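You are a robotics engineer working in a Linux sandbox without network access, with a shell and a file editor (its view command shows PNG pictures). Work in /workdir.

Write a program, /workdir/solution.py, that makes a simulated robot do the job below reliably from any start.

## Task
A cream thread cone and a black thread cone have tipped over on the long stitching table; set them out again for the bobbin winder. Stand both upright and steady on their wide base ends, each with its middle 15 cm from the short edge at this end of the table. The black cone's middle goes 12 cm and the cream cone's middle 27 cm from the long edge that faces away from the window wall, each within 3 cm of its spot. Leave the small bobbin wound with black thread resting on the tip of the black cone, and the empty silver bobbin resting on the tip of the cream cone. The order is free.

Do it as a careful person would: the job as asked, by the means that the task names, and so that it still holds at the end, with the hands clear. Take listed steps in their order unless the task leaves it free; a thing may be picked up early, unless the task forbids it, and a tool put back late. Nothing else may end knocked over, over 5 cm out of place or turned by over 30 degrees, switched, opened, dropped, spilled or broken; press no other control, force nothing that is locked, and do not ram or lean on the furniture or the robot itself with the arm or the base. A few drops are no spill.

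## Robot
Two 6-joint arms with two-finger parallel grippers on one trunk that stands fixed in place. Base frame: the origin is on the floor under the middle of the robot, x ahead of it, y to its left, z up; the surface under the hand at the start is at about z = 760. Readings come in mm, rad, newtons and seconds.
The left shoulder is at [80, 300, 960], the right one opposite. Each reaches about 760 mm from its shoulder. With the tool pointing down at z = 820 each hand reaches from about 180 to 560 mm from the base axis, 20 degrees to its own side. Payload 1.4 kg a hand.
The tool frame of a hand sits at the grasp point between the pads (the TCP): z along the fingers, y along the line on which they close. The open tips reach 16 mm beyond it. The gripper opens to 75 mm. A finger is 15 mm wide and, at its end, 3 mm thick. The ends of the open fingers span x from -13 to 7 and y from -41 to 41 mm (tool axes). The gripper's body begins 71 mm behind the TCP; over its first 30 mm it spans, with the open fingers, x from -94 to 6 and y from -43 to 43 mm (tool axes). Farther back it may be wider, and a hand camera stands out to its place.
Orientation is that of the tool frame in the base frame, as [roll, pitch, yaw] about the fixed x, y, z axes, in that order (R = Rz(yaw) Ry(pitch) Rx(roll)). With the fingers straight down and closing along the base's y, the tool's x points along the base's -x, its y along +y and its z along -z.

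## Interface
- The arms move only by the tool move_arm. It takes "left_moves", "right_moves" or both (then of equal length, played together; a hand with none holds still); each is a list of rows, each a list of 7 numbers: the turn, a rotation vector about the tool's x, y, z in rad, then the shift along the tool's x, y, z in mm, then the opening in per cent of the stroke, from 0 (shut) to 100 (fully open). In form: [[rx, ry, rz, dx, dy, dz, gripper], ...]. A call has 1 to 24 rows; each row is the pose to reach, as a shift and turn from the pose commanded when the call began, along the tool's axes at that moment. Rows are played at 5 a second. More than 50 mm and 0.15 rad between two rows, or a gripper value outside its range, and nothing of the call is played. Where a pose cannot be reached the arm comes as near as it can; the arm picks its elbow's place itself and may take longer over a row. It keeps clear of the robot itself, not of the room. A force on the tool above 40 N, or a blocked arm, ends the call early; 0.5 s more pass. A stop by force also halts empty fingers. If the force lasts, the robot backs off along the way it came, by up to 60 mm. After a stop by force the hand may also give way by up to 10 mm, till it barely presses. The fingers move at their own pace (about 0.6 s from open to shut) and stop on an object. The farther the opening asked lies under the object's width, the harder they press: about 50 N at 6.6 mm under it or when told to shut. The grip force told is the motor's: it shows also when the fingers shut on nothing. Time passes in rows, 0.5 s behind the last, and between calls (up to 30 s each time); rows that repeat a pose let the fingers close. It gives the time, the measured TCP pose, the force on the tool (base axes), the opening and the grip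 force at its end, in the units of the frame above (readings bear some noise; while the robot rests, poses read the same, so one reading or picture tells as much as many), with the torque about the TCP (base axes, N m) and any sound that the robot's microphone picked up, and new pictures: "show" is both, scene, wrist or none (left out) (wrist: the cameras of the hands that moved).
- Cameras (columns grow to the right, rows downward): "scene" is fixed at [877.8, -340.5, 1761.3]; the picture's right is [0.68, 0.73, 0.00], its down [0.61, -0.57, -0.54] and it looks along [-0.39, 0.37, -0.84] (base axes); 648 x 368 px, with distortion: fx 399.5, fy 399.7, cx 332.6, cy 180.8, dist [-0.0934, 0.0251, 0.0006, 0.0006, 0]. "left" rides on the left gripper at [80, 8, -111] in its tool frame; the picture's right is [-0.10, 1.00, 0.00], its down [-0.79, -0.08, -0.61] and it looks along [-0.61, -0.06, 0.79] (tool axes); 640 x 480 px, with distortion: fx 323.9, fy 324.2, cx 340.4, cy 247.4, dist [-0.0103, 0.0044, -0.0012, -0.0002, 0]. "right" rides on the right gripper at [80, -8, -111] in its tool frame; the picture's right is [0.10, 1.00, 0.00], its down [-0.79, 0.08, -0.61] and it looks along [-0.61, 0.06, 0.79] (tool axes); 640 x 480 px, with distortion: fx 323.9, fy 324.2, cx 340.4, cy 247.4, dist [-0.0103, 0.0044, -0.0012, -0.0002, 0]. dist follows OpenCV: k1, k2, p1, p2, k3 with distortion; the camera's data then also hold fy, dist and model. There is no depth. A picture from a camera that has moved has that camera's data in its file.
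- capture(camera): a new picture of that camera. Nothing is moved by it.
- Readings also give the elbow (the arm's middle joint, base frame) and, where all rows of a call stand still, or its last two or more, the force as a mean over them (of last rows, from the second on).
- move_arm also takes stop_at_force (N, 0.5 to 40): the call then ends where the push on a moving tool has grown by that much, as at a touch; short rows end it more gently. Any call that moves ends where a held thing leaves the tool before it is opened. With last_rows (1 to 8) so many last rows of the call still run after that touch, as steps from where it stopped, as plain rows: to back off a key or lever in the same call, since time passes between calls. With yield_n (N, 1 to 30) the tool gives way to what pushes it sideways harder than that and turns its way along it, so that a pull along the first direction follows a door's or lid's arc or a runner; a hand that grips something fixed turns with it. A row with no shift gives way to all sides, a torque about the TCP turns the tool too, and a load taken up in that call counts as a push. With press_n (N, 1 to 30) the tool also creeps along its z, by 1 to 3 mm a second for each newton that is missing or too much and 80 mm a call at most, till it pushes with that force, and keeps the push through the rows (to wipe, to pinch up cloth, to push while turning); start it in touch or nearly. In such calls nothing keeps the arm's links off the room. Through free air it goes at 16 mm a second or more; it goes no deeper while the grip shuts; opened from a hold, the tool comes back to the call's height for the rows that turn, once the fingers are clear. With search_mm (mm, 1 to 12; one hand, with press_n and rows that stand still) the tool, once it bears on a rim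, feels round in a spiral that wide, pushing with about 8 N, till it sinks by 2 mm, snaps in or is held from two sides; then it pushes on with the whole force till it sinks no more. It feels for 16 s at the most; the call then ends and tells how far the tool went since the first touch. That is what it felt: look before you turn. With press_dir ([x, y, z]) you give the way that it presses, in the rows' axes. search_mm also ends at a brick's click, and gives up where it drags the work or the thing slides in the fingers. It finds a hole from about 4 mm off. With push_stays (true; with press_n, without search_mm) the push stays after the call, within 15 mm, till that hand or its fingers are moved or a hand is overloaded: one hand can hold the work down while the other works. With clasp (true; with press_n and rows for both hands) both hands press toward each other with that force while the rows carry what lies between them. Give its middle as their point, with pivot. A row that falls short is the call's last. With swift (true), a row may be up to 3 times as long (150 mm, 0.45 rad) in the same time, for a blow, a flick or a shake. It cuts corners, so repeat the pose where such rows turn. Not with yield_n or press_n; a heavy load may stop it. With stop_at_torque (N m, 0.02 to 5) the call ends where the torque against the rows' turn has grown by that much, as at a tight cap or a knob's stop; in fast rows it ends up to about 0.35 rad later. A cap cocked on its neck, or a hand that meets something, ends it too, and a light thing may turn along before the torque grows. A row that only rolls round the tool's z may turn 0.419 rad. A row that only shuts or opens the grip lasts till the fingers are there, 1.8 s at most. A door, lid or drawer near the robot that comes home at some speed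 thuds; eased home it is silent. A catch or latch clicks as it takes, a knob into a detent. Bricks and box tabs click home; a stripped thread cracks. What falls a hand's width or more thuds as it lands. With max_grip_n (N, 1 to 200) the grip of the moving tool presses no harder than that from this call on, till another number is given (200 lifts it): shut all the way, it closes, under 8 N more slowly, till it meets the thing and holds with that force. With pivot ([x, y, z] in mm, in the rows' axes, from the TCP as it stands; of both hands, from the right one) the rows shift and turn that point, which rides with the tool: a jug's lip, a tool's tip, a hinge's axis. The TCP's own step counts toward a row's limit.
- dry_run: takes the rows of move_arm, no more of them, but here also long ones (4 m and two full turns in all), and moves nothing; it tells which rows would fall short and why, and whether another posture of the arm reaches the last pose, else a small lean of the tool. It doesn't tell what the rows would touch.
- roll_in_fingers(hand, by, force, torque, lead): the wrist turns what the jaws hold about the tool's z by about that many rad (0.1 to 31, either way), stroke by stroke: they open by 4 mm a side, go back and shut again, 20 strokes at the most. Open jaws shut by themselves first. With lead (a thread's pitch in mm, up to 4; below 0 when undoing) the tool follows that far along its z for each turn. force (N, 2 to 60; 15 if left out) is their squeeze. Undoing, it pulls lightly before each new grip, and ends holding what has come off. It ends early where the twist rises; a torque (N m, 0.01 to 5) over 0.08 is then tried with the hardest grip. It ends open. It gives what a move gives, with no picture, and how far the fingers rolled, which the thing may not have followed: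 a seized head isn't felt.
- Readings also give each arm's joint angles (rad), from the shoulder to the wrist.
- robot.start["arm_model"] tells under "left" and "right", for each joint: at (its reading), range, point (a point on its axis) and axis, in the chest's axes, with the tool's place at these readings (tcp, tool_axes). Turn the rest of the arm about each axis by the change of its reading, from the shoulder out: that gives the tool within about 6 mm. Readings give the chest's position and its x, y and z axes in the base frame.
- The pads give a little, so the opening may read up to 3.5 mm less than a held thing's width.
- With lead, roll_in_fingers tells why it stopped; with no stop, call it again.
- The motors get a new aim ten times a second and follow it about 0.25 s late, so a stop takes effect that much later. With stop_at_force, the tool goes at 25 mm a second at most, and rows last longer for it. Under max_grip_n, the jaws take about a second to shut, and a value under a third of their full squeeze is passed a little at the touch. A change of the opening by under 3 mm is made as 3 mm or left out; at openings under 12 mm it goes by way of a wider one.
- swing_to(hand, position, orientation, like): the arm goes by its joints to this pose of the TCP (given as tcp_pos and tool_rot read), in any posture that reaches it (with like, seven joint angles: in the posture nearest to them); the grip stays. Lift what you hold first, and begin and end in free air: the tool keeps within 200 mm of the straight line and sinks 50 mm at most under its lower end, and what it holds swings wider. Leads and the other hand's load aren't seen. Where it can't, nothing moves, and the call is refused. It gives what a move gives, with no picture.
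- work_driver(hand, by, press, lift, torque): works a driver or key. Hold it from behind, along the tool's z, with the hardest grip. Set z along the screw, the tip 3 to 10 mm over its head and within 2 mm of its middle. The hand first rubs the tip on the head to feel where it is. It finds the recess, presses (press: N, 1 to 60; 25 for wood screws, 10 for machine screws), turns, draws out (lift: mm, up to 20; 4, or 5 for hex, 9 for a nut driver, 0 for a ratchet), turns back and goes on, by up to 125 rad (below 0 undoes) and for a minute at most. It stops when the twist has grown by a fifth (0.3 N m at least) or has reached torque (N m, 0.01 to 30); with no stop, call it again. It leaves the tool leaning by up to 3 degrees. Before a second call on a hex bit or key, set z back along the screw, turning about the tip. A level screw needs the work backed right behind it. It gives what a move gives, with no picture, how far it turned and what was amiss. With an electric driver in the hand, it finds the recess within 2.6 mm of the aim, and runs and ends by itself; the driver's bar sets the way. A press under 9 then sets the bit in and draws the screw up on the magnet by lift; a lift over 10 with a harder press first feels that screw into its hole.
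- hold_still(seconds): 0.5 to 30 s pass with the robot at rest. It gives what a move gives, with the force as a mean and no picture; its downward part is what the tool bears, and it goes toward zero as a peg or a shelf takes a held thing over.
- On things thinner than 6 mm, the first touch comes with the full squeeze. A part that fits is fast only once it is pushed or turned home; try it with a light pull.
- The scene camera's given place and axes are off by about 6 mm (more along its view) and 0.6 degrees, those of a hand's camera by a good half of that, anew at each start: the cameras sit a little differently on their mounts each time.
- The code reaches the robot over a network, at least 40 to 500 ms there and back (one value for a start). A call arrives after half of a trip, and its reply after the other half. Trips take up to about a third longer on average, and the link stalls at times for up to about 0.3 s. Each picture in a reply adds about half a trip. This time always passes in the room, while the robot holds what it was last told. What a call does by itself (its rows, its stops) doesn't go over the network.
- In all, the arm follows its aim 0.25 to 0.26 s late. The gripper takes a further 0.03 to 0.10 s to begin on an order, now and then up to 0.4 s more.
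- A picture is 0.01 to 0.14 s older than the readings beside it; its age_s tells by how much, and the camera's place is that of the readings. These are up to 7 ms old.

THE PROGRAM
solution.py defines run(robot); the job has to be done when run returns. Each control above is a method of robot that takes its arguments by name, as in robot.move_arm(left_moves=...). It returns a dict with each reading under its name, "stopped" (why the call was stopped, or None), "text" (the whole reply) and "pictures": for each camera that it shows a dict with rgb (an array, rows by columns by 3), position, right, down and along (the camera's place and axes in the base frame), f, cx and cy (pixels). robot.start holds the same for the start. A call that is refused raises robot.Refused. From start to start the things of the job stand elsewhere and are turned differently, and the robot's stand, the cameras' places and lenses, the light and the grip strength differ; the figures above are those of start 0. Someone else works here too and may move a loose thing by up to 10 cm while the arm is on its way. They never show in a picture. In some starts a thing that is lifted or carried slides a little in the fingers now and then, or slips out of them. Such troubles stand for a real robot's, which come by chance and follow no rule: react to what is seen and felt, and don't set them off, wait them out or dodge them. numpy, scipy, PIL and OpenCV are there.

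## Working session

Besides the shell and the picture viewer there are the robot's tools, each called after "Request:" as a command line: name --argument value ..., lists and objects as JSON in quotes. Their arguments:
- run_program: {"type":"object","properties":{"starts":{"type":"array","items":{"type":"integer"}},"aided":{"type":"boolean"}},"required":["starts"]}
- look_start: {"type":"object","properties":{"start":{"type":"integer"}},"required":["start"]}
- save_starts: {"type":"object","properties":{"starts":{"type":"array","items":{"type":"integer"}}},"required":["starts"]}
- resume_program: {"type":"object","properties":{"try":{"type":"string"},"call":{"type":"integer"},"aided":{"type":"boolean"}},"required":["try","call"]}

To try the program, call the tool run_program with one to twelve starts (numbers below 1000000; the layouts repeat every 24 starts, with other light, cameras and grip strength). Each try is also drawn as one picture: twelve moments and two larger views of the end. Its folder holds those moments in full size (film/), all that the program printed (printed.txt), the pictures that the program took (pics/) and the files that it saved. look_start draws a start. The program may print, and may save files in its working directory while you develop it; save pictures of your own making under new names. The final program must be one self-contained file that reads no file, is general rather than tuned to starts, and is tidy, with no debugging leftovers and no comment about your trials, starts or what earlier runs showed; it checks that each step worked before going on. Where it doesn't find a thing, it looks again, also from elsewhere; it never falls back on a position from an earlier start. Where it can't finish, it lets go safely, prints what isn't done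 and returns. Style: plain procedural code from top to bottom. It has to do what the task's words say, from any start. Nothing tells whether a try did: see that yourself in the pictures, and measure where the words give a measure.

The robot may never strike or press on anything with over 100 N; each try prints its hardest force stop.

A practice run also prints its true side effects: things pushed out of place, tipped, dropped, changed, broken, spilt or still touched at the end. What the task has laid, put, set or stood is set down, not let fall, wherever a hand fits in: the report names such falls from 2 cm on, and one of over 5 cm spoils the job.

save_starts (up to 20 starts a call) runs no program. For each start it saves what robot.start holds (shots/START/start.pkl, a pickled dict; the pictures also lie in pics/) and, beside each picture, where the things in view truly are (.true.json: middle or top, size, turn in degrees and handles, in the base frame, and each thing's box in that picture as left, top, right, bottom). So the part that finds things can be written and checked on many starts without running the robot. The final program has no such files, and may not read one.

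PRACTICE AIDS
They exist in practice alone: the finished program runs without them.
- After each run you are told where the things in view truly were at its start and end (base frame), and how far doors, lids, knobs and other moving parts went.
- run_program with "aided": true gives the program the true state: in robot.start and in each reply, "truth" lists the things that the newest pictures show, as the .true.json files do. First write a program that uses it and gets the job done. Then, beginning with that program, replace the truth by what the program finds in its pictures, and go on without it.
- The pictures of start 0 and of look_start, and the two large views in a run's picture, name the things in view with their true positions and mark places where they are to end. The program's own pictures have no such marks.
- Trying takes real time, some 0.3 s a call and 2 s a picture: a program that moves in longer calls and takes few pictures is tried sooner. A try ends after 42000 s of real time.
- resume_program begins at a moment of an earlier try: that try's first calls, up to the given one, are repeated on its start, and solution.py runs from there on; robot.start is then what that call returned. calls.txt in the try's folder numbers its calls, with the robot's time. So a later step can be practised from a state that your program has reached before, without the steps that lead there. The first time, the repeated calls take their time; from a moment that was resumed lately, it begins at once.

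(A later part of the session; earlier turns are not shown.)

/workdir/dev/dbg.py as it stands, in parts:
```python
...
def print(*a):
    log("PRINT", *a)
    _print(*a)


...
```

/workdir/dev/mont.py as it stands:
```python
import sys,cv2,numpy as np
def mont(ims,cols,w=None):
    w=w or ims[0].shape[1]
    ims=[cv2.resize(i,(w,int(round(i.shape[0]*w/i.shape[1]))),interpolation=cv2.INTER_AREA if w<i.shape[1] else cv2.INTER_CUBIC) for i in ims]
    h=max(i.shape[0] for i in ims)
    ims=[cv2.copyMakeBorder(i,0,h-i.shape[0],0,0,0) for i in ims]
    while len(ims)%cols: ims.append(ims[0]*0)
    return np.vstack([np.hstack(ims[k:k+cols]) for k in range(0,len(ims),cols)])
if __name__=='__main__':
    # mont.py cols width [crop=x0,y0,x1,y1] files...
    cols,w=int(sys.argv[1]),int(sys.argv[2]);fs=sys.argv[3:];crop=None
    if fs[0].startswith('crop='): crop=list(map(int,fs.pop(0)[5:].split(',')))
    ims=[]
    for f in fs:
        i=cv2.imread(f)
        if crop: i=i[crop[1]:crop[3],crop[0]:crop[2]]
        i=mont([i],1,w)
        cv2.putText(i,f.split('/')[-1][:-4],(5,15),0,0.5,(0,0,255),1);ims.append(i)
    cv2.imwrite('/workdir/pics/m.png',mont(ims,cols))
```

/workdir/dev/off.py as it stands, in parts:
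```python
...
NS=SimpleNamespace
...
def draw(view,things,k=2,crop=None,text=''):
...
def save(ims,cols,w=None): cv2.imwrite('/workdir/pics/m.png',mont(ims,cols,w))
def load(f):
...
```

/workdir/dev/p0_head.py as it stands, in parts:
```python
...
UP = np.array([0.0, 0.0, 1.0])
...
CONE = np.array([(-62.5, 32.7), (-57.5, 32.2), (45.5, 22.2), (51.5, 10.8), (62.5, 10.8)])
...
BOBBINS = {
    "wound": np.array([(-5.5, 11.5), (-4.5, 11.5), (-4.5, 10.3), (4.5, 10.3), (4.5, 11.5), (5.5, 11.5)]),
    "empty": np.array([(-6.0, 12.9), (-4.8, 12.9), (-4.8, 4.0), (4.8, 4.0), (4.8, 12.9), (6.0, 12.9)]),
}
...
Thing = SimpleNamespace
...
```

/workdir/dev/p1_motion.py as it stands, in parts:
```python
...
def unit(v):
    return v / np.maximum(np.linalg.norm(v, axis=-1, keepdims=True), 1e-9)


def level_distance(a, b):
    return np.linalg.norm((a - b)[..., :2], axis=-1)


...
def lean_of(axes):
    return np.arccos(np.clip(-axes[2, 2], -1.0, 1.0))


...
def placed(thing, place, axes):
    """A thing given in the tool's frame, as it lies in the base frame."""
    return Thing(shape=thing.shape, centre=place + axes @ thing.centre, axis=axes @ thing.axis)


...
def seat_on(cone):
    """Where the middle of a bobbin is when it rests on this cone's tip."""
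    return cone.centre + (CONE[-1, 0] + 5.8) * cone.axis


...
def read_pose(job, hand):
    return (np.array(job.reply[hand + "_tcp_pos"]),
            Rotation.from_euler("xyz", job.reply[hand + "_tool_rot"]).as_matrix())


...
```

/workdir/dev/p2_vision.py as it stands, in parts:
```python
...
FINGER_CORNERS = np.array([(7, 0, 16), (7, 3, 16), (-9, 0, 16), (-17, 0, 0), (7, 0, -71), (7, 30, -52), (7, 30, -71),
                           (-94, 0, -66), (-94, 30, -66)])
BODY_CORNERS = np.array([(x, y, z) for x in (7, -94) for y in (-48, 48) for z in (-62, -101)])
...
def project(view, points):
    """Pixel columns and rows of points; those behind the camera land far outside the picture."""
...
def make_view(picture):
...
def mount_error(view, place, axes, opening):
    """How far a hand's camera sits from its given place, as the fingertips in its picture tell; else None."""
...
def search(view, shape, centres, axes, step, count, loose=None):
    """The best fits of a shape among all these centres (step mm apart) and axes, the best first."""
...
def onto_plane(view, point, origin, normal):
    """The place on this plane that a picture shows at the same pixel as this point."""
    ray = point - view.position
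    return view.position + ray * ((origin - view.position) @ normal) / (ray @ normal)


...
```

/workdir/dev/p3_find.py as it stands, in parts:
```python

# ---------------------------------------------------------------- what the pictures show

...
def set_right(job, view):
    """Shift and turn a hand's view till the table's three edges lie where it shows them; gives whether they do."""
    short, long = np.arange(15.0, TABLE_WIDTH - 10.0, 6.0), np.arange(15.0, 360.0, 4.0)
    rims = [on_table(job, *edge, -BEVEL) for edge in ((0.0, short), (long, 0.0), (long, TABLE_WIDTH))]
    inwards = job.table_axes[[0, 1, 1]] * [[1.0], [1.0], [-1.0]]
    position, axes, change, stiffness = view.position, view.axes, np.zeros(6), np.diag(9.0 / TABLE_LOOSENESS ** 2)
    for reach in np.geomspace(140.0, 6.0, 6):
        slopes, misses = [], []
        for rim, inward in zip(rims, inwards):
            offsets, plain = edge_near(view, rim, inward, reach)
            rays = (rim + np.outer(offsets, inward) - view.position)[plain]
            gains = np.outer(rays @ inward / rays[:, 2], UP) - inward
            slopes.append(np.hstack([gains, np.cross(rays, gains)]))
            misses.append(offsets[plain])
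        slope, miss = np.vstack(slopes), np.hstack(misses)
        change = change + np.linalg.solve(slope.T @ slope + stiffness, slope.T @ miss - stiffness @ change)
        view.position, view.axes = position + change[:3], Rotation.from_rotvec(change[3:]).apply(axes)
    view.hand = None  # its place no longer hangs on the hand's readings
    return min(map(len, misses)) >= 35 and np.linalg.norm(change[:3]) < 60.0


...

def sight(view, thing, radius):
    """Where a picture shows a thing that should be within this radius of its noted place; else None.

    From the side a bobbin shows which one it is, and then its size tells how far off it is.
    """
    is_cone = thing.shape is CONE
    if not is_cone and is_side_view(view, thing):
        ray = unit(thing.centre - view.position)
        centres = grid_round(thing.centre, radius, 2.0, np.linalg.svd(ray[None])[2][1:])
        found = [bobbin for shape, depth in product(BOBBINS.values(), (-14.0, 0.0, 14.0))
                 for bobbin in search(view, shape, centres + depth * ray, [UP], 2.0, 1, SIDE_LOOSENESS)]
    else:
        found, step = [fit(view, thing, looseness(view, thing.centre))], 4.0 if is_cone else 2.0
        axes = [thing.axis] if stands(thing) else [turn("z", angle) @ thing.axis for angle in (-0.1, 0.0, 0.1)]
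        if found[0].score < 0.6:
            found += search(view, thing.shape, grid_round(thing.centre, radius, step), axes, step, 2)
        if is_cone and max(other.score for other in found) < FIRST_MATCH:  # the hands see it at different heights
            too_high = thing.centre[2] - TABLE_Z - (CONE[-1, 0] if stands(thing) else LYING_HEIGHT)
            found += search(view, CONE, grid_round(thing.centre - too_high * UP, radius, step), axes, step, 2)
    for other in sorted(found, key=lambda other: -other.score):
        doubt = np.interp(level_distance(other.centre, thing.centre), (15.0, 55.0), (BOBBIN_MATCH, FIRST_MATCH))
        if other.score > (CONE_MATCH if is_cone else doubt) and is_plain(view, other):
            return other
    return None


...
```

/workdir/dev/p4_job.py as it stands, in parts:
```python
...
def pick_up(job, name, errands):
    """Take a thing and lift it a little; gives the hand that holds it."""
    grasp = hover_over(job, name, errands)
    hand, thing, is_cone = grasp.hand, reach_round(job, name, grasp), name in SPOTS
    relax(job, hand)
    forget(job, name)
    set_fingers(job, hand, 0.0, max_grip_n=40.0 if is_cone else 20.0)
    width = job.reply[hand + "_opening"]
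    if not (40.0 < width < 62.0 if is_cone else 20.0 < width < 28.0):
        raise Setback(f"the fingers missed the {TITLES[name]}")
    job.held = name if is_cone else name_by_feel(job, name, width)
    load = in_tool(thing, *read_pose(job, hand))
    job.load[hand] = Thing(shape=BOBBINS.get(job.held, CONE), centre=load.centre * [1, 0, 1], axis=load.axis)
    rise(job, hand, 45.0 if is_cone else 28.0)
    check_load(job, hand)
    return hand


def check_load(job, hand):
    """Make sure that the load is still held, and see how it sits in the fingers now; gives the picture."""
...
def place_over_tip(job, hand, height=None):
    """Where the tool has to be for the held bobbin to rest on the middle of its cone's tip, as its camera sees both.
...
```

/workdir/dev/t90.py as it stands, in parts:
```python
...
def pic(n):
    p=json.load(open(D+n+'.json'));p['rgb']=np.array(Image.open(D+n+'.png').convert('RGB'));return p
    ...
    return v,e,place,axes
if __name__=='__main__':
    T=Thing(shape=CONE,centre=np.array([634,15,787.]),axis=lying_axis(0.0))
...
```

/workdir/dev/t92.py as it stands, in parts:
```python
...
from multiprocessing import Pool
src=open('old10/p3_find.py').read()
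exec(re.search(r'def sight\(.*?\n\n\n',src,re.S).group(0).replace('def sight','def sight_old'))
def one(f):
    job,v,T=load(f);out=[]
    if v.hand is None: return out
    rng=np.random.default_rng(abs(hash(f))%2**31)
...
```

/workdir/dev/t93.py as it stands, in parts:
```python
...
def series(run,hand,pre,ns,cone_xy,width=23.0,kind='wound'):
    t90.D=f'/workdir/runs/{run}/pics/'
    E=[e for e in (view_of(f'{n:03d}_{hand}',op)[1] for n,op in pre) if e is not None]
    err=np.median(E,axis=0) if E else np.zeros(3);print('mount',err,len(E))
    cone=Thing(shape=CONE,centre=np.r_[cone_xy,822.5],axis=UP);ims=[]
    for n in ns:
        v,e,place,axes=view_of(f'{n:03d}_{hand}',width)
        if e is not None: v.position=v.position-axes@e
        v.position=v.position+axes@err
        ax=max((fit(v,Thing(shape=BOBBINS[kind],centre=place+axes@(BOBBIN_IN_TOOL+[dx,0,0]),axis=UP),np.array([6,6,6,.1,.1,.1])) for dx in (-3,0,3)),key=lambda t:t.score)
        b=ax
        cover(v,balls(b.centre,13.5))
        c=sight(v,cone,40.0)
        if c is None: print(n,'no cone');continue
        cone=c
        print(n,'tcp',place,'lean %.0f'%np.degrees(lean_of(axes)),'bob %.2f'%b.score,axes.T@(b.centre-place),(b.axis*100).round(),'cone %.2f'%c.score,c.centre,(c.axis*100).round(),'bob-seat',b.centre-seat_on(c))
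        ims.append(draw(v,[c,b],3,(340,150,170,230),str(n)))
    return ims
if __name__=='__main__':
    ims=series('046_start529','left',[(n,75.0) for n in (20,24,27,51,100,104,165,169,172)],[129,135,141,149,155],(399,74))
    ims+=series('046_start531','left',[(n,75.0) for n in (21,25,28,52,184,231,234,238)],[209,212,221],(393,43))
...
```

View /workdir/pics/m.png

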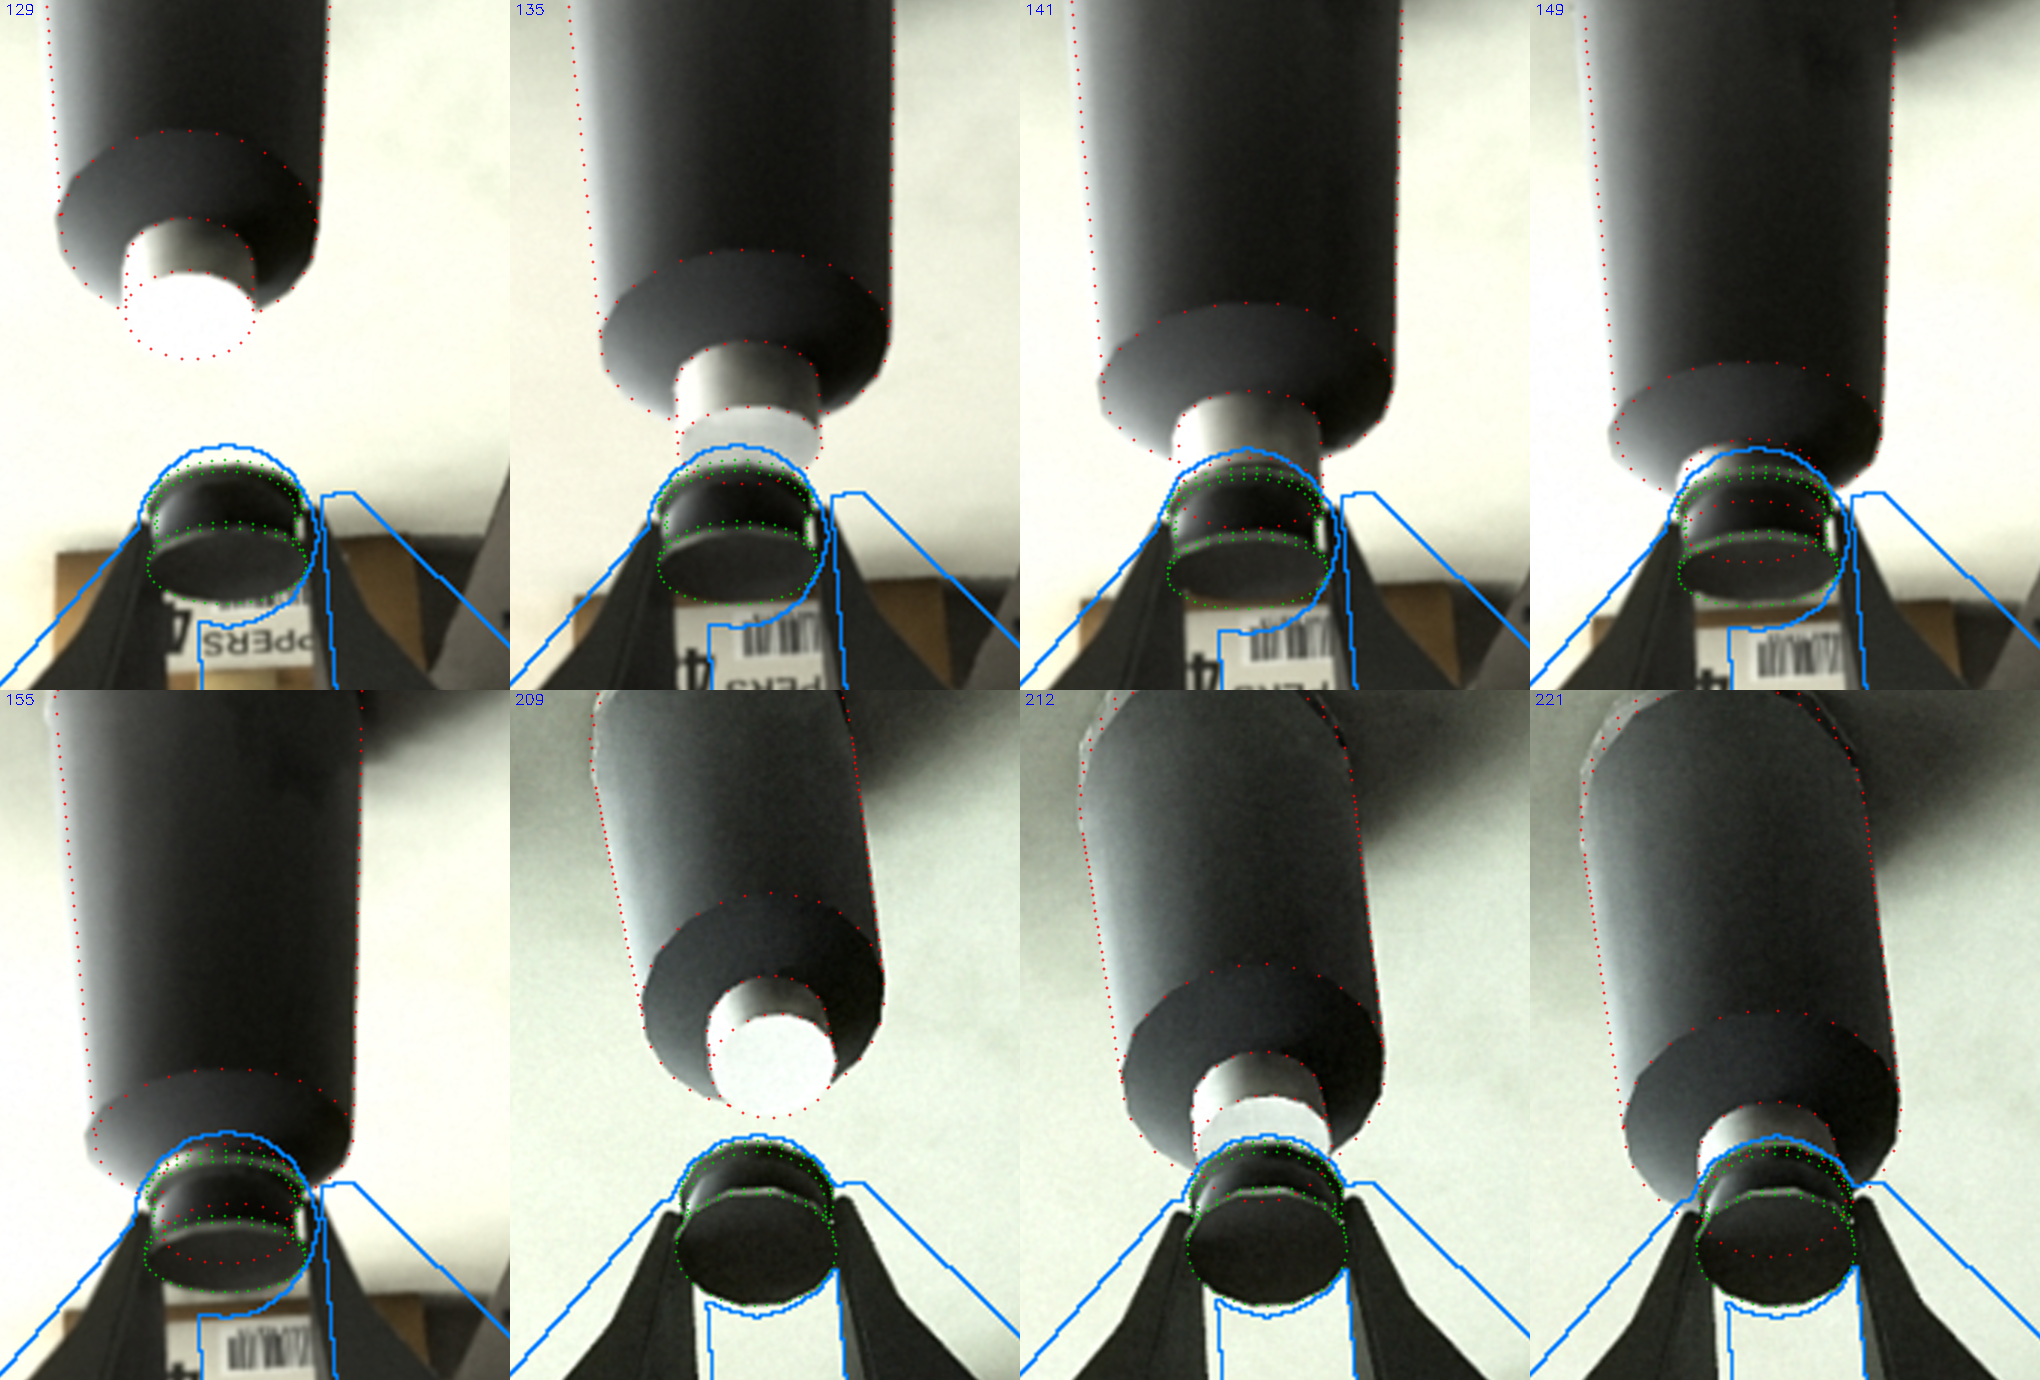

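```bash
cd /workdir/dev && grep -l "does not rest on the tip" ../runs/*/printed.txt; ls -d ../runs/0{2[4-9],3*,4*}_* | wc -l; cat > t94.py <<'E'
import t90,off,re
from t90 import *
src=open('old10/p3_find.py').read()
exec(re.search(r'def sight\(.*?\n\n\n',src,re.S).group(0).replace('def sight','def sight_old'),vars(off))
r0=pickle.load(open('/workdir/shots/0/start.pkl','rb'))
def cam_in_tool(hand):
    p=r0['pictures'][hand];R=Rotation.from_euler('xyz',r0[hand+'_tool_rot']).as_matrix()
    return np.array([p['right'],p['down'],p['along']])@R, R.T@(np.array(p['position'])-r0[hand+'_tcp_pos'])
def vw(run,n,hand,op,err=None):
    t90.D=f'/workdir/runs/{run}/pics/';v=make_view(pic(f'{n:03d}_{hand}'));C,o=cam_in_tool(hand)
    u,_,w=np.linalg.svd(v.axes.T@C);axes=u@w;place=v.position-axes@o
    if err is None: return mount_error(v,place,axes,op)
    v.position=v.position+axes@err;v.hand=place
    finger=FINGER_CORNERS+[0,op/2,0]
    for c in (finger,finger*[1,-1,1],BODY_CORNERS): cv2.fillConvexPoly(v.hidden,cv2.convexHull(np.round(project(v,place+c@axes.T)).astype(np.int32)),1)
    v.hidden=cv2.dilate(v.hidden,np.ones((5,5),np.uint8))
    return v,place,axes
def sh(t): return f'({getattr(t,"score",0):.2f} {t.centre} {(100*t.axis).round()})'
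def replay(run,hand,pre,loads,tips,cone,height,old,load0=None):
    E=[e for e in (vw(run,n,hand,op) for n,op in pre) if e is not None];err=np.median(E,axis=0);print('mount',err,len(E))
    cur={}
    off.look=lambda job,h:cur['v'];off.read_pose=lambda job,h:(cur['p'],cur['a'])
    if old: keep=off.sight;off.sight=off.sight_old
    job=NS(reply={hand+'_opening':23.0},held='wound',load={hand:load0},things={'black':cone},done=set(),last_seen={})
    ims=[]
    for k,n in enumerate(loads+tips):
        cur['v'],cur['p'],cur['a']=vw(run,n,hand,23.0,err)
        if job.load[hand] is None: job.load[hand]=Thing(shape=BOBBINS['wound'],centre=np.array([4.,0,11]),axis=cur['a'].T@UP)
        if n in loads: off.check_load(job,hand);print(n,'load',sh(job.load[hand]));continue
        p=off.place_over_tip(job,hand,height if tips.index(n)>=2 else None)
        print(n,cur['p'],'load',sh(job.load[hand]),'cone',sh(job.things['black']),'->',p-cur['p'])
        ims.append(draw(cur['v'],[job.things['black'],placed(job.load[hand],cur['p'],cur['a'])],3,(340,170,150,170),str(n)))
    if old: off.sight=keep
    return ims
if __name__=='__main__':
    ims=[]
    for old in (1,0):
        ims+=replay('046_start529','left',[(n,75.0) for n in (20,24,27,31,51,100,104)]+[(n,48.0) for n in (107,111,118)],[124,127],[129,135,141,149,155],Thing(shape=CONE,centre=np.array([399,70,822.5]),axis=UP),905.9,old)
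    save(ims,5)
E
python3 t94.py
```

```text
../runs/017_start100/printed.txt
../runs/022_start176/printed.txt
../runs/035_start431/printed.txt
../runs/046_start529/printed.txt
../runs/046_start531/printed.txt
186
mount [-0.5  3.4 -0.7] 2
124 load (0.00 [ 4.8 -0.1 11.7] [-51.  -0. -86.])
127 load (0.00 [ 5.6  0.3 10.6] [-49.   4. -87.])
129 [393.1  72.4 943.9] load (0.00 [ 5.8  0.3 10.2] [-49.   4. -87.]) cone (0.51 [402.9  62.1 825.7] [ -5.   4. 100.]) -> [  6.2  -7.5 -38.2]
135 [399.3  65.9 915.9] load (0.00 [6.2 0.3 9.4] [-49.   4. -87.]) cone (0.53 [398.1  63.8 828.4] [ -1.   5. 100.]) -> [-1.7  1.8 -8. ]
141 [398.6  66.9 906.8] load (0.00 [ 5.9 -0.   8.2] [-50.   2. -87.]) cone (0.43 [400.9  64.1 826. ] [ -2.   4. 100.]) -> [-2.1  0.9 -0.9]
149 [386.6  70.2 906.5] load (0.00 [5.8 0.3 9.8] [-55.  -1. -83.]) cone (0.48 [403.4  65.  825. ] [ -3.   4. 100.]) -> [11.4 -1.5 -0.6]
155 [381.9  68.7 906.3] load (0.00 [6.  0.4 9.4] [-54.  -2. -84.]) cone (0.48 [403.6  63.9 824.9] [ -4.   5. 100.]) -> [15.2 -0.7 -0.4]
mount [-0.5  3.4 -0.7] 2
124 load (0.00 [ 4.8 -0.1 11.7] [-51.  -0. -86.])
127 load (0.00 [ 5.6  0.3 10.6] [-49.   4. -87.])
129 [393.1  72.4 943.9] load (0.00 [ 5.8  0.3 10.2] [-49.   4. -87.]) cone (0.51 [402.9  62.1 825.7] [ -5.   4. 100.]) -> [  6.2  -7.5 -38.2]
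135 [399.3  65.9 915.9] load (0.00 [6.2 0.3 9.4] [-49.   4. -87.]) cone (0.53 [398.1  63.8 828.4] [ -1.   5. 100.]) -> [-1.7  1.8 -8. ]
141 [398.6  66.9 906.8] load (0.00 [ 5.9 -0.   8.2] [-50.   2. -87.]) cone (0.43 [400.9  64.1 826. ] [ -2.   4. 100.]) -> [-2.1  0.9 -0.9]
149 [386.6  70.2 906.5] load (0.00 [5.8 0.3 9.8] [-55.  -1. -83.]) cone (0.48 [403.4  65.  825. ] [ -3.   4. 100.]) -> [11.4 -1.5 -0.6]
155 [381.9  68.7 906.3] load (0.00 [6.  0.4 9.4] [-54.  -2. -84.]) cone (0.48 [403.6  63.9 824.9] [ -4.   5. 100.]) -> [15.2 -0.7 -0.4]
```

```bash
cd /workdir/dev && ls ../runs/042_start489/ | grep -c pkl; grep -n -B4 -A1 "place_over_tip ->" ../runs/042_start489/log.txt | cut -c1-260 | head -40; for r in 020 021 022 024 025 026 028 029 030 031 032 033 034 035 036 038 039 040 041 042; do echo -n "$r:$(ls ../runs/${r}_*/v*check_load* 2>/dev/null | wc -l) "; done
```

```text
83
259-[346|859] carry -> tip [397.4  45.9 917.7] head -3 lean 26
260-[346|864]   LOOK 43 right check_load [6] TRUE thread [400.0, -111.0, 822.0] 0; thread [406.0, 29.0, 822.0] 0; empty  [682.0, -76.0, 766.0] 0; bobbin [403.0, 19.0, 930.0] 4
261-[346|864] check_load -> ('(0.00 [ 3.1  1.  12. ] ax [-32   1 -95])', [(0.69)])
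262-[346|865] sight -> (0.67 [410.4  65.7 834.8] ax [-13  -8  99]) moved [ 0.1 17.1 -2.3]
263:[346|865] place_over_tip -> (None, ([  5.8,  13. , -38. ]))
264-[352|872]       mv right 1 at [398.9  63.3 927.3] defl [-1.6  1.4  2.9] F [2.9, 2.1, 1.4] q2 1.02 op 22.2 16.1 
--
268-[356|882]       mv right 1 at [398.7  59.7 925.3] defl [-3.3  1.7 -8.3] F [3.2, 2.0, 0.4] q2 1.04 op 22.2 16.8 
269-[356|886]   LOOK 44 right check_load [7] TRUE thread [400.0, -111.0, 822.0] 0; thread [406.0, 29.0, 822.0] 0; empty  [682.0, -76.0, 766.0] 0; bobbin [409.0, 32.0, 902.0] 5
270-[356|886] check_load -> ('(0.00 [ 2.2  1.  12.5] ax [-29   0 -96])', [(0.65)])
271-[356|886] sight -> (0.63 [406.9  63.8 836.2] ax [-13  -8  99]) moved [-3.5 -1.9  1.3]
272:[356|886] place_over_tip -> (None, ([-4.6, -2.2, -9.4]))
273-[359|891]       mv right 1 at [392.1  59.  919. ] defl [ 0.3 -0.1 -5.4] F [7.6, 8.8, 2.0] q2 1.09 op 22.2 16.7 
--
279-[365|905]       mv right 1 at [393.4  58.6 914.2] defl [-0.8  1.   1. ] F [3.6, 4.7, 2.6] q2 1.13 op 22.2 16.4 
280-[365|909]   LOOK 45 right check_load [14] TRUE thread [400.0, -111.0, 822.0] 0; thread [406.0, 29.0, 822.0] 0; empty  [682.0, -76.0, 766.0] 0; bobbin [404.0, 30.0, 891.0] 4
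281-[365|909] check_load -> ('(0.00 [ 1.5  0.4 13.7] ax [-32   1 -95])', [(0.67)])
282-[365|909] sight -> (0.63 [405.5  63.4 835.8] ax [-14  -8  99]) moved [-1.4 -0.4 -0.4]
283:[365|909] place_over_tip -> ((912.7), ([ 4.1, -0.9, -1.5]))
284-[368|914]       mv right 1 at [392.6  58.3 920.4] defl [-1.4 -1.1 -5.1] F [-2.3, -3.3, -2.7] q2 1.11 op 22.2 16.5 
--
288-[373|924]       mv right 1 at [394.8  61.  913.5] defl [-1.5  1.  -0.5] F [-3.2, -3.7, -1.4] q2 1.10 op 22.2 16.1 
289-[373|928]   LOOK 46 right check_load [9] TRUE thread [400.0, -111.0, 822.0] 0; thread [406.0, 29.0, 822.0] 0; empty  [682.0, -76.0, 766.0] 0; bobbin [406.0, 33.0, 891.0] 4
290-[373|929] check_load -> ('(0.00 [ 0.5  0.7 14.4] ax [-32   2 -95])', [(0.69)])
291-[373|929] sight -> (0.59 [404.9  63.5 835.4] ax [-14  -8  99]) moved [-0.7  0.1 -0.3]
292:[373|929] place_over_tip -> ((912.7), ([ 0.5, -3.5, -0.8]))
293-[376|934]       mv right 1 at [393.6  61.8 919.6] defl [-1.8  0.1 -4.3] F [-1.3, -1.6, -1.4] q2 1.07 op 22.2 16.8 
--
298-[381|948]       mv right 1 at [392.5  60.4 913.8] defl [-1.2  0.8  0.5] F [0.3, -1.5, 0.5] q2 1.12 op 22.2 16.9 
299-[381|952]   LOOK 47 right check_load [15] TRUE thread [400.0, -111.0, 822.0] 0; thread [406.0, 29.0, 822.0] 0; empty  [682.0, -76.0, 766.0] 0; bobbin [404.0, 32.0, 891.0] 4
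300-[381|952] check_load -> ('(0.00 [ 1.7  0.6 13.2] ax [-32   2 -95])', [(0.65)])
301-[381|952] sight -> (0.66 [404.9  63.7 835.8] ax [-14  -8  99]) moved [0.1 0.3 0.3]
302:[381|952] place_over_tip -> ((912.7), ([ 4.2, -2.6, -1.1]))
303-[384|956]       mv right 1 at [391.6  61.6 921.1] defl [-1.5  0.4 -3.9] F [-1.5, -2.7, -1.8] q2 1.10 op 22.2 16.4 
--
307-[389|968]       mv right 1 at [395.1  61.2 912.8] defl [-1.   1.2  0.2] F [-0.8, -1.5, -0.3] q2 1.11 op 22.2 16.2 
308-[389|972]   LOOK 48 right check_load [4] TRUE thread [400.0, -111.0, 822.0] 0; thread [406.0, 29.0, 822.0] 0; empty  [682.0, -76.0, 766.0] 0; bobbin [405.0, 33.0, 891.0] 4
309-[389|972] check_load -> ('(0.00 [ 1.4  0.4 13.2] ax [-33   2 -94])', [(0.67)])
310-[389|972] sight -> (0.61 [404.6  63.6 835.6] ax [-14  -8  99]) moved [-0.3 -0.1 -0.2]
311:[389|972] place_over_tip -> ((912.7), ([ 0.4, -3.3, -0.1]))
020:181 021:223 022:209 024:227 025:220 026:221 028:0 029:0 030:0 031:35 032:184 033:155 034:112 035:118 036:69 038:13 039:42 040:145 041:222 042:235 
```

```bash
cd /workdir/dev && cat > t95.py <<'E'
from off import *
import re
def vec(s): return np.array([float(x) for x in re.findall(r'-?\d+\.?\d*',s)])
rows=[]
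for lg in sorted(glob.glob('/workdir/runs/0[234]*/log.txt')):
    L=open(lg).read().split('\n');d=os.path.dirname(lg)
    for i,l in enumerate(L):
        if 'place_over_tip ->' not in l or 'LOOK' not in L[i-3] or 'TRUE' not in L[i-3] or 'sight -> (' not in L[i-1]: continue
        n=int(re.search(r'LOOK (\d+)',L[i-3]).group(1));hand=L[i-3].split()[3]
        fs=glob.glob(f'{d}/v{n:03d}_*')
        if not fs: continue
        P=pickle.load(open(fs[0],'rb'));job=NS(**P['job']);v=NS(**P['view'])
        place,axes=read_pose(job,hand)
        a=vec(L[i-2].split("'")[1]);ld=Thing(shape=None,centre=a[1:4],axis=unit(a[4:7]))
        a=vec(L[i-1].split('->')[1].split('moved')[0]);cone=Thing(shape=CONE,centre=a[1:4],axis=unit(a[4:7]));score=a[0]
        h=None if '(None' in l else vec(l.split('->')[1])[0]
        b=placed(ld,place,axes);seat=seat_on(cone)
        T=[t for t in P['truth'] if 'centre' in t]
        tb=[np.array(t['centre']) for t in T if t['name']==('bobbin' if job.held=='wound' else 'empty bobbin')]
        if not tb: continue
        tb=tb[0];tc=min((t for t in T if 'cone' in t['name']),key=lambda t:level_distance(np.array(t['centre']),tb))
        if tc['tilt']>0: continue
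        tc=np.array(tc['centre'])
        true=tc+[0,0,68.2]-tb
        ray=unit(seat-v.position);u=unit(ray*[1,1,0]);w=np.cross(UP,u)
        size=seat-b.centre
        tilt=Rotation.from_rotvec(np.cross(cone.axis,UP))
        plane=None if h is None else onto_plane(v,seat,b.centre+(h-place[2])*UP,UP)-b.centre
        rows.append(NS(d=d[-12:],n=n,held=job.held,lean=np.degrees(lean_of(axes)),elev=np.degrees(-np.arcsin(ray[2])),true=true,size=size,plane=plane,u=u,w=w,score=score,cone=cone,b=b,h=h,z=place[2],ray=ray,last='let_go' in ' '.join(L[i+1:i+2])))
pickle.dump(rows,open('tiprows.pkl','wb'))
R=[r for r in rows if r.plane is not None];print(len(rows),len(R))
def st(x): x=np.array(x);return f'n {len(x)} mean {x.mean():.1f} sd {x.std():.1f} min {x.min():.1f} max {x.max():.1f}'
for lo,hi in((-1,10),(10,20),(20,28),(28,50)):
  for held in('wound','empty'):
    S=[r for r in R if lo<r.lean<=hi and r.held==held]
    if not S: continue
    print(lo,hi,held,'elev %.0f'%np.mean([r.elev for r in S]))
    print('   plane',st([(r.plane-r.true)@r.u for r in S]));print('   size ',st([(r.size-r.true)@r.u for r in S]));print('   mean ',st([((r.size+r.plane)/2-r.true)@r.u for r in S]));print('   diff ',st([(r.plane-r.size)@r.u for r in S]));print('   across',st([(r.plane-r.true)@r.w for r in S]))
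for r in sorted(R,key=lambda r:-abs((r.plane-r.true)@r.u))[:12]: print(r.d,r.n,r.held,'%.0f'%r.lean,'true',r.true,'plane',r.plane,'size',r.size,r.last)
print()
for r in sorted(R,key=lambda r:-abs((r.size-r.true)@r.u))[:12]: print(r.d,r.n,r.held,'%.0f'%r.lean,'true',r.true,'plane',r.plane,'size',r.size,r.last)
E
python3 t95.py
```

```text
1029 497
-1 10 wound elev 57
   plane n 8 mean 0.7 sd 0.6 min -0.4 max 1.3
   size  n 8 mean -2.3 sd 2.0 min -4.6 max 1.8
   mean  n 8 mean -0.8 sd 1.1 min -2.0 max 1.6
   diff  n 8 mean 3.0 sd 2.1 min -0.5 max 5.8
   across n 8 mean 0.2 sd 0.3 min -0.4 max 0.6
-1 10 empty elev 55
   plane n 31 mean 0.9 sd 0.9 min -0.7 max 2.8
   size  n 31 mean -4.6 sd 1.4 min -8.2 max -1.9
   mean  n 31 mean -1.9 sd 0.8 min -3.7 max -0.2
   diff  n 31 mean 5.5 sd 1.8 min 1.8 max 11.0
   across n 31 mean 0.2 sd 0.4 min -0.5 max 1.2
10 20 wound elev 41
   plane n 152 mean 1.5 sd 1.1 min -2.1 max 4.8
   size  n 152 mean -3.9 sd 1.8 min -7.9 max 0.7
   mean  n 152 mean -1.2 sd 0.9 min -4.7 max 1.7
   diff  n 152 mean 5.3 sd 2.2 min -1.8 max 9.8
   across n 152 mean -0.0 sd 0.5 min -1.3 max 1.1
10 20 empty elev 40
   plane n 134 mean 1.9 sd 0.8 min -0.3 max 4.0
   size  n 134 mean -6.0 sd 1.3 min -9.3 max -0.6
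   mean  n 134 mean -2.1 sd 0.7 min -3.7 max -0.1
   diff  n 134 mean 7.9 sd 1.7 min 0.3 max 13.1
   across n 134 mean -0.1 sd 0.6 min -1.9 max 1.5
20 28 wound elev 32
   plane n 44 mean 1.6 sd 1.1 min -0.9 max 4.3
   size  n 44 mean -3.2 sd 3.1 min -7.0 max 6.5
   mean  n 44 mean -0.8 sd 1.7 min -3.7 max 4.0
   diff  n 44 mean 4.8 sd 3.3 min -5.0 max 9.3
   across n 44 mean 0.1 sd 0.5 min -1.2 max 0.8
20 28 empty elev 31
   plane n 16 mean 2.7 sd 1.1 min 1.0 max 5.0
   size  n 16 mean -5.8 sd 1.4 min -9.3 max -3.7
   mean  n 16 mean -1.5 sd 0.6 min -2.8 max -0.6
   diff  n 16 mean 8.5 sd 2.2 min 5.1 max 13.3
   across n 16 mean 0.0 sd 0.4 min -0.8 max 0.7
28 50 wound elev 26
   plane n 38 mean 1.8 sd 1.4 min -1.3 max 4.3
   size  n 38 mean -0.6 sd 2.0 min -4.7 max 3.2
   mean  n 38 mean 0.6 sd 1.3 min -2.0 max 2.9
   diff  n 38 mean 2.4 sd 2.3 min -2.5 max 6.9
   across n 38 mean -0.1 sd 0.5 min -1.2 max 1.2
28 50 empty elev 25
   plane n 74 mean 1.5 sd 1.3 min -1.6 max 3.8
   size  n 74 mean -4.7 sd 1.1 min -7.1 max -2.4
   mean  n 74 mean -1.6 sd 1.0 min -4.1 max 0.3
   diff  n 74 mean 6.2 sd 1.2 min 1.9 max 8.6
   across n 74 mean -0.1 sd 0.5 min -1.2 max 1.3
022_start183 42 empty 26 true [ 6.   1.  -0.8] plane [11.   1.5 -1.6] size [-1.6  1.4  5.3] False
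041_start475 67 wound 18 true [-2.  -2.  -0.8] plane [ 2.8 -2.1 -4.8] size [-5.3 -2.5  2.5] False
041_start475 68 wound 17 true [-3.   0.  -0.8] plane [ 1.6 -0.5 -4.2] size [-6.4 -1.1  3.2] False
041_start472 31 empty 25 true [ 4.  -1.  -0.8] plane [ 8.4 -1.  -1.6] size [-2.2 -1.   4.4] False
041_start471 45 wound 26 true [ 4.   1.  -0.8] plane [ 8.4  0.5 -1.2] size [-0.6  0.2  3.8] False
026_start237 39 wound 33 true [ 0.   2.  -0.8] plane [ 4.3  2.2 -1.1] size [-2.6  2.1  2.1] False
021_start169 53 wound 32 true [-2.   1.  -0.8] plane [ 2.2  0.1 -1.5] size [-2.1  0.1  0.7] True
042_start484 44 wound 32 true [-2.   0.  -0.8] plane [ 2.  -0.6 -1.8] size [-0.7 -0.3 -0.5] True
022_start184 30 empty 27 true [ 6.  -1.  -1.8] plane [10.  -0.7 -1.3] size [-3.3 -0.2  5.3] False
040_start417 79 empty 18 true [ 4.   0.  -0.8] plane [ 8.  -0.7 -2. ] size [-3.  -0.7  6.1] False
041_start475 66 wound 17 true [ 0.   0.  -0.8] plane [ 4.  -0.1 -4.6] size [-0.5 -0.4 -0.5] False
041_start475 69 wound 17 true [-4.   0.  -0.8] plane [-0.1 -0.4 -4.3] size [-5.3 -0.8  0.5] True

022_start184 30 empty 27 true [ 6.  -1.  -1.8] plane [10.  -0.7 -1.3] size [-3.3 -0.2  5.3] False
024_start181 45 empty 14 true [ 7.   1.  -0.8] plane [10.8  0.5 -1.5] size [-2.3  0.4  8.8] False
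039_start461 83 empty 16 true [ 7.   2.  -0.8] plane [ 9.2  2.  -0.9] size [-1.7  0.4  7.6] False
025_start221 66 empty 17 true [ 6.   2.  -0.8] plane [ 8.7  0.4 -0.7] size [-2.5 -0.9  8.4] False
034_start431 45 empty 18 true [ 5.   0.  -0.8] plane [ 7.   0.1 -1.5] size [-3.5 -1.9  6.7] False
024_start181 46 empty 14 true [-2.   0.  -0.8] plane [ 0.4 -0.1 -1.6] size [-10.7  -0.1   8.1] True
035_start394 60 empty 16 true [-3.  -2.  -0.8] plane [-1.6 -1.7 -1.7] size [-11.4  -3.4   7.1] True
041_start476 49 empty 17 true [ 8.   1.  -0.8] plane [10.2  0.4 -1. ] size [-0.5  0.3  7.3] False
032_start406 52 empty 10 true [ 7.   1.  -0.8] plane [ 9.8  1.1 -1. ] size [-1.1 -0.6  9.7] False
024_start185 59 empty 16 true [ 7.   0.  -0.8] plane [ 9.4  0.1 -1.5] size [-1.   0.1  7.6] False
020_start143 50 wound 15 true [-3.  -1.  -0.8] plane [-1.5 -0.8 -1. ] size [-10.9  -0.3   7.3] True
024_start214 46 empty 17 true [ 0.   0.  -0.8] plane [ 2.  -0.4 -1. ] size [-7.8 -1.2  7.2] True
```

```bash
cd /workdir/dev && cat > t96.py <<'E'
from off import *
import re
rows=pickle.load(open('tiprows.pkl','rb'));R=[r for r in rows if r.plane is not None]
def st(x): x=np.array(x);return f'n {len(x)} mean {x.mean():.1f} sd {x.std():.1f} min {x.min():.1f} max {x.max():.1f}'
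for k,lo,hi in((1,-99,99),(.8,-1,9),(.75,-1,8),(.7,-1,8),(.7,0,7),(.65,0,7)):
    print(k,lo,hi,st([(r.size-r.true)@r.u+np.clip(k*(r.plane-r.size)@r.u,lo,hi) for r in R]))
def vec(s): return np.array([float(x) for x in re.findall(r'-?\d+\.?\d*',s)])
def truth(l):
    return [(p.split('[')[0].strip(),vec(p)) for p in l.split('TRUE ')[1].split(';')]
out=[]
for lg in sorted(glob.glob('/workdir/runs/0[234]*/log.txt')):
    if int(lg.split('/')[-2][:3])<24: continue
    L=open(lg).read().split('\n')
    for i,l in enumerate(L):
        if 'let_go ===' in l and 'place_over_tip' in L[i-1] and 'TRUE' in L[i-4]:
            j=next((j for j in range(i,len(L)) if 'LOOK' in L[j]),None)
            if j is None or 'TRUE' not in L[j]: continue
            A,B=truth(L[i-4]),truth(L[j])
            mv=[vec(m.split(' at ')[1]) for m in L[i-5:j] if ' mv ' in m]
            for (n,a) in A:
                if n in('bobbin','empty') and a[2]>880:
                    ca=min((c for m,c in A if m=='thread'),key=lambda c:np.linalg.norm(c[:2]-a[:2]))
                    if np.linalg.norm(ca[:2]-a[:2])>20: continue
                    hp=mv[0][:3]
                    if np.linalg.norm(hp[:2]-a[:2])>60: continue
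                    b=[c for m,c in B if m==n];cb=min((c for m,c in B if m=='thread'),key=lambda c:np.linalg.norm(c[:2]-a[:2]))
                    b=b[0] if b else np.full(4,np.nan)
                    out.append((np.linalg.norm((b-cb-a+ca)[:2]) if np.isfinite(b[0]) else 999,lg.split('/')[-2],i,n,L[i-4].split()[3],(a-ca)[:3],a[3],ca[3],(b-cb)[:3],(cb-ca)[:2],[ (m[:3]-hp).round(1).tolist() for m in mv[1:]],[m[10] for m in mv]))
d=np.array([o[0] for o in out]);print(len(d),np.percentile(d,[50,90,97,99]),'cone tilted',sum(o[7]>0 for o in out))
for o in sorted(out,key=lambda o:-o[0])[:12]: print('%.1f'%o[0],*o[1:])
E
python3 t96.py; grep -n -B22 -A8 "does not rest" ../runs/035_start431/log.txt | cut -c1-230 | head -120
```

```text
1 -99 99 n 497 mean 1.6 sd 1.1 min -2.1 max 5.0
0.8 -1 9 n 497 mean 0.4 sd 1.0 min -3.1 max 5.5
0.75 -1 8 n 497 mean 0.1 sd 1.0 min -3.4 max 5.5
0.7 -1 8 n 497 mean -0.2 sd 1.0 min -3.6 max 5.5
0.7 0 7 n 497 mean -0.2 sd 1.1 min -3.6 max 6.5
0.65 0 7 n 497 mean -0.5 sd 1.1 min -3.9 max 6.5
199 [0.  1.  1.4 2. ] cone tilted 0
3.6 034_start412 442 bobbin right [ 2.  0. 69.] 1.0 0.0 [ 5.  2. 68.] [0. 0.] [[2.6, 1.9, 1.3], [2.7, 1.9, 1.4], [5.8, 3.3, 12.8], [0.2, -4.2, 41.5]] [np.float64(0.96), np.float64(0.92), np.float64(0.93), np.float64(0.84), np.float64(0.77)]
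3.2 036_start412 475 bobbin right [ 1.  2. 69.] 1.0 0.0 [ 0. -1. 68.] [0. 0.] [[0.0, 0.2, 0.1], [-0.2, 0.3, 0.1], [-4.6, -5.2, 8.0], [-13.3, -15.0, 35.0]] [np.float64(0.76), np.float64(0.76), np.float64(0.76), np.float64(0.79), np.float64(0.77)]
2.0 026_start242 228 bobbin right [-1.  2. 69.] 4.0 0.0 [-1.  0. 68.] [0. 0.] [[0.3, -0.2, -0.1], [0.4, -0.2, 0.0], [-5.0, -5.4, 7.7], [-13.5, -14.7, 38.6]] [np.float64(0.69), np.float64(0.69), np.float64(0.68), np.float64(0.71), np.float64(0.69)]
2.0 040_start408 1028 empty left [ 0. -1. 71.] 1.0 0.0 [ 0.  1. 69.] [0. 0.] [[-0.6, -0.5, 0.3], [-0.2, -0.6, 0.2], [-3.9, 4.6, 6.5], [-11.8, 17.5, 31.7]] [np.float64(0.73), np.float64(0.73), np.float64(0.73), np.float64(0.76), np.float64(0.76)]
1.4 026_start248 264 bobbin right [ 0. -1. 70.] 1.0 0.0 [ 1. -2. 68.] [0. 0.] [[1.3, -1.2, -0.3], [1.0, -1.1, -0.3], [4.8, -1.7, 13.0], [5.5, -5.3, 43.7]] [np.float64(0.99), np.float64(0.99), np.float64(0.99), np.float64(0.93), np.float64(0.79)]
1.4 026_start248 455 empty right [ 4. -2. 69.] 0.0 0.0 [ 5. -3. 69.] [0. 0.] [[1.6, -1.4, 0.5], [1.2, -0.5, 0.8], [4.2, -0.3, 15.2], [6.8, -0.8, 43.8]] [np.float64(1.18), np.float64(1.18), np.float64(1.17), np.float64(1.12), np.float64(0.98)]
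1.4 033_start405 372 empty right [ 0. -2. 69.] 4.0 0.0 [ 1. -1. 69.] [0. 0.] [[0.1, -0.1, 0.0], [0.2, -0.7, 0.1], [1.0, -1.4, 10.3], [2.4, -2.2, 39.0]] [np.float64(1.84), np.float64(1.83), np.float64(1.84), np.float64(1.8), np.float64(1.72)]
1.4 034_start412 314 empty right [ 0. -2. 69.] 2.0 0.0 [ 1. -3. 69.] [0. 0.] [[0.6, -1.1, 0.1], [2.1, -0.1, 1.0], [4.6, 0.4, 11.7], [6.7, 0.7, 40.2]] [np.float64(1.97), np.float64(1.97), np.float64(1.97), np.float64(1.93), np.float64(1.83)]
1.4 042_start488 296 bobbin right [-2. -2. 69.] 1.0 0.0 [-1. -1. 68.] [0. 0.] [[1.6, 0.4, 1.1], [2.0, 0.5, 1.6], [4.3, 1.6, 13.9], [-0.5, -5.2, 39.8]] [np.float64(0.94), np.float64(0.94), np.float64(0.93), np.float64(0.86), np.float64(0.78)]
1.0 024_start186 162 empty right [ 0.  1. 69.] 1.0 0.0 [-1.  1. 69.] [0. 0.] [[-0.4, 0.4, -0.1], [-0.3, 0.3, 0.0], [-0.5, 0.2, 14.4], [-0.2, -0.6, 46.3]] [np.float64(2.01), np.float64(2.01), np.float64(2.01), np.float64(1.97), np.float64(1.88)]
1.0 024_start192 295 empty right [ 1.  0. 70.] 2.0 0.0 [ 0.  0. 69.] [0. 0.] [[0.0, -0.1, -0.1], [0.2, -0.3, 0.0], [0.7, 0.4, 10.8], [0.0, -0.1, 39.3]] [np.float64(2.0), np.float64(2.0), np.float64(2.0), np.float64(1.97), np.float64(1.89)]
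1.0 024_start194 216 bobbin right [-2.  0. 69.] 5.0 0.0 [-2. -1. 68.] [0. 0.] [[0.1, 0.0, 0.0], [0.2, -0.2, 0.0], [0.0, -0.2, 10.6], [1.0, 0.1, 41.3]] [np.float64(1.06), np.float64(1.06), np.float64(1.06), np.float64(1.02), np.float64(0.87)]
636-[597|1284] shift_spots -> (np.True_, 'shift', ([14.3,  9.9,  0. ]), {'cream': ([ 2.8, -8.3])})
637-[597|1284] review === 
638-[597|1284] check_bobbin === wound
639-[601|1291]       mv right 10 at [ 248.7 -223.1  939.7] defl [-1.1  0.6 -0.3] F [2.9, 1.9, 1.4] q2 2.06 op 74.7 0.2 
640-[605|1297]       mv left 13 at [366.7  90.3 948.3] defl [ 0.3  2.5 -0.3] F [-3.4, 2.4, -2.1] q2 1.53 op 75.0 0.1 
641-[605|1299]   LOOK 111 left check_bobbin [2] TRUE thread [326.0, -116.0, 822.0] 0; thread [390.0, 102.0, 822.0] 0; empty  [297.0, -244.0, 766.0] 180; bobbin [389.0, 103.0, 890.0] 0
642-[605|1300] sight -> (0.55 [391.7  97.7 827.2] ax [ -6   1 100]) moved [ 1.5  0.3 -0.2]
643-[605|1300] bobbin_on_tip -> (0.60 [388.   98.8 894. ] ax [ -6   1 100]) off [ 0.6  0.7 -1.3]
644-[605|1300] check_bobbin === empty
645-[610|1306]       mv left 13 at [250.3 297.9 940.3] defl [ 3.8 -0.8  0.1] F [2.5, -0.2, 0.1] q2 2.11 op 75.0 0.0 
646-[613|1311]       mv right 8 at [ 305.1 -111.3  948.7] defl [-3.5 -2.5 -0.6] F [-2.6, -2.5, -1.2] q2 1.85 op 74.7 0.1 
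647-[613|1313]   LOOK 112 right check_bobbin [3] TRUE thread [326.0, -116.0, 822.0] 0; thread [390.0, 102.0, 822.0] 0; empty  [297.0, -244.0, 766.0] 180; bobbin [389.0, 103.0, 890.0] 0
648-[613|1313] sight -> (0.54 [ 329.  -103.9  831.8] ax [ -7  -4 100]) moved [-2.5  0.6  0.9]
649-[613|1313] bobbin_on_tip -> None
650-[617|1320]       mv right 8 at [ 312.7 -124.2  949. ] defl [ 0.7 -0.1 -1.8] F [2.8, 3.4, 1.3] q2 1.86 op 74.7 0.1 
651-[617|1322]   LOOK 113 right check_bobbin [2] TRUE thread [326.0, -116.0, 822.0] 0; thread [390.0, 102.0, 822.0] 0; bobbin [389.0, 103.0, 890.0] 0
652-[617|1323] sight -> (0.54 [ 330.5 -106.5  831.3] ax [ -6  -5 100]) moved [-1.1 -2.   0.5]
653-[617|1323] bobbin_on_tip -> None
654-[622|1331]       mv right 16 at [308.6 -91.3 949.8] defl [-0.8 -1.1  0.9] F [-1.4, -3.6, -1.0] q2 1.73 op 74.7 0.0 
655-[622|1333]   LOOK 114 right check_bobbin [2] TRUE thread [326.0, -116.0, 822.0] 0; thread [390.0, 102.0, 822.0] 0; empty  [297.0, -244.0, 766.0] 180; bobbin [389.0, 103.0, 890.0] 0
656-[622|1333] sight -> (0.54 [ 330.8 -102.3  830.1] ax [-10  -1 100]) moved [-0.7  2.1 -0.7]
657-[622|1334] bobbin_on_tip -> None
658:[622|1334] PRINT Setback: the empty bobbin does not rest on the tip.
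659-[622|1334] recover === 
660-[622|1334] attend_to === empty
661-[622|1334] hunt === empty
662-[627|1340]       mv right 10 at [341.9 -52.2 929.3] defl [-1.6 -3.5  0.7] F [-2.7, -3.0, -1.0] q2 1.61 op 74.7 0.1 
663-[627|1341]   LOOK 115 right hunt [2] TRUE thread [326.0, -116.0, 822.0] 0; thread [390.0, 102.0, 822.0] 0; bobbin [389.0, 103.0, 890.0] 0
664-[627|1342] sight -> (0.37 [393.5 116.2 838.1] ax [-9 -5 99]) moved [ 1.8 18.5 10.9]
665-[627|1342] sight -> (0.60 [ 326.9 -100.2  826.9] ax [ -7  -4 100]) moved [-4.6  4.2 -4. ]
666-[627|1342] bobbins_in -> 
```

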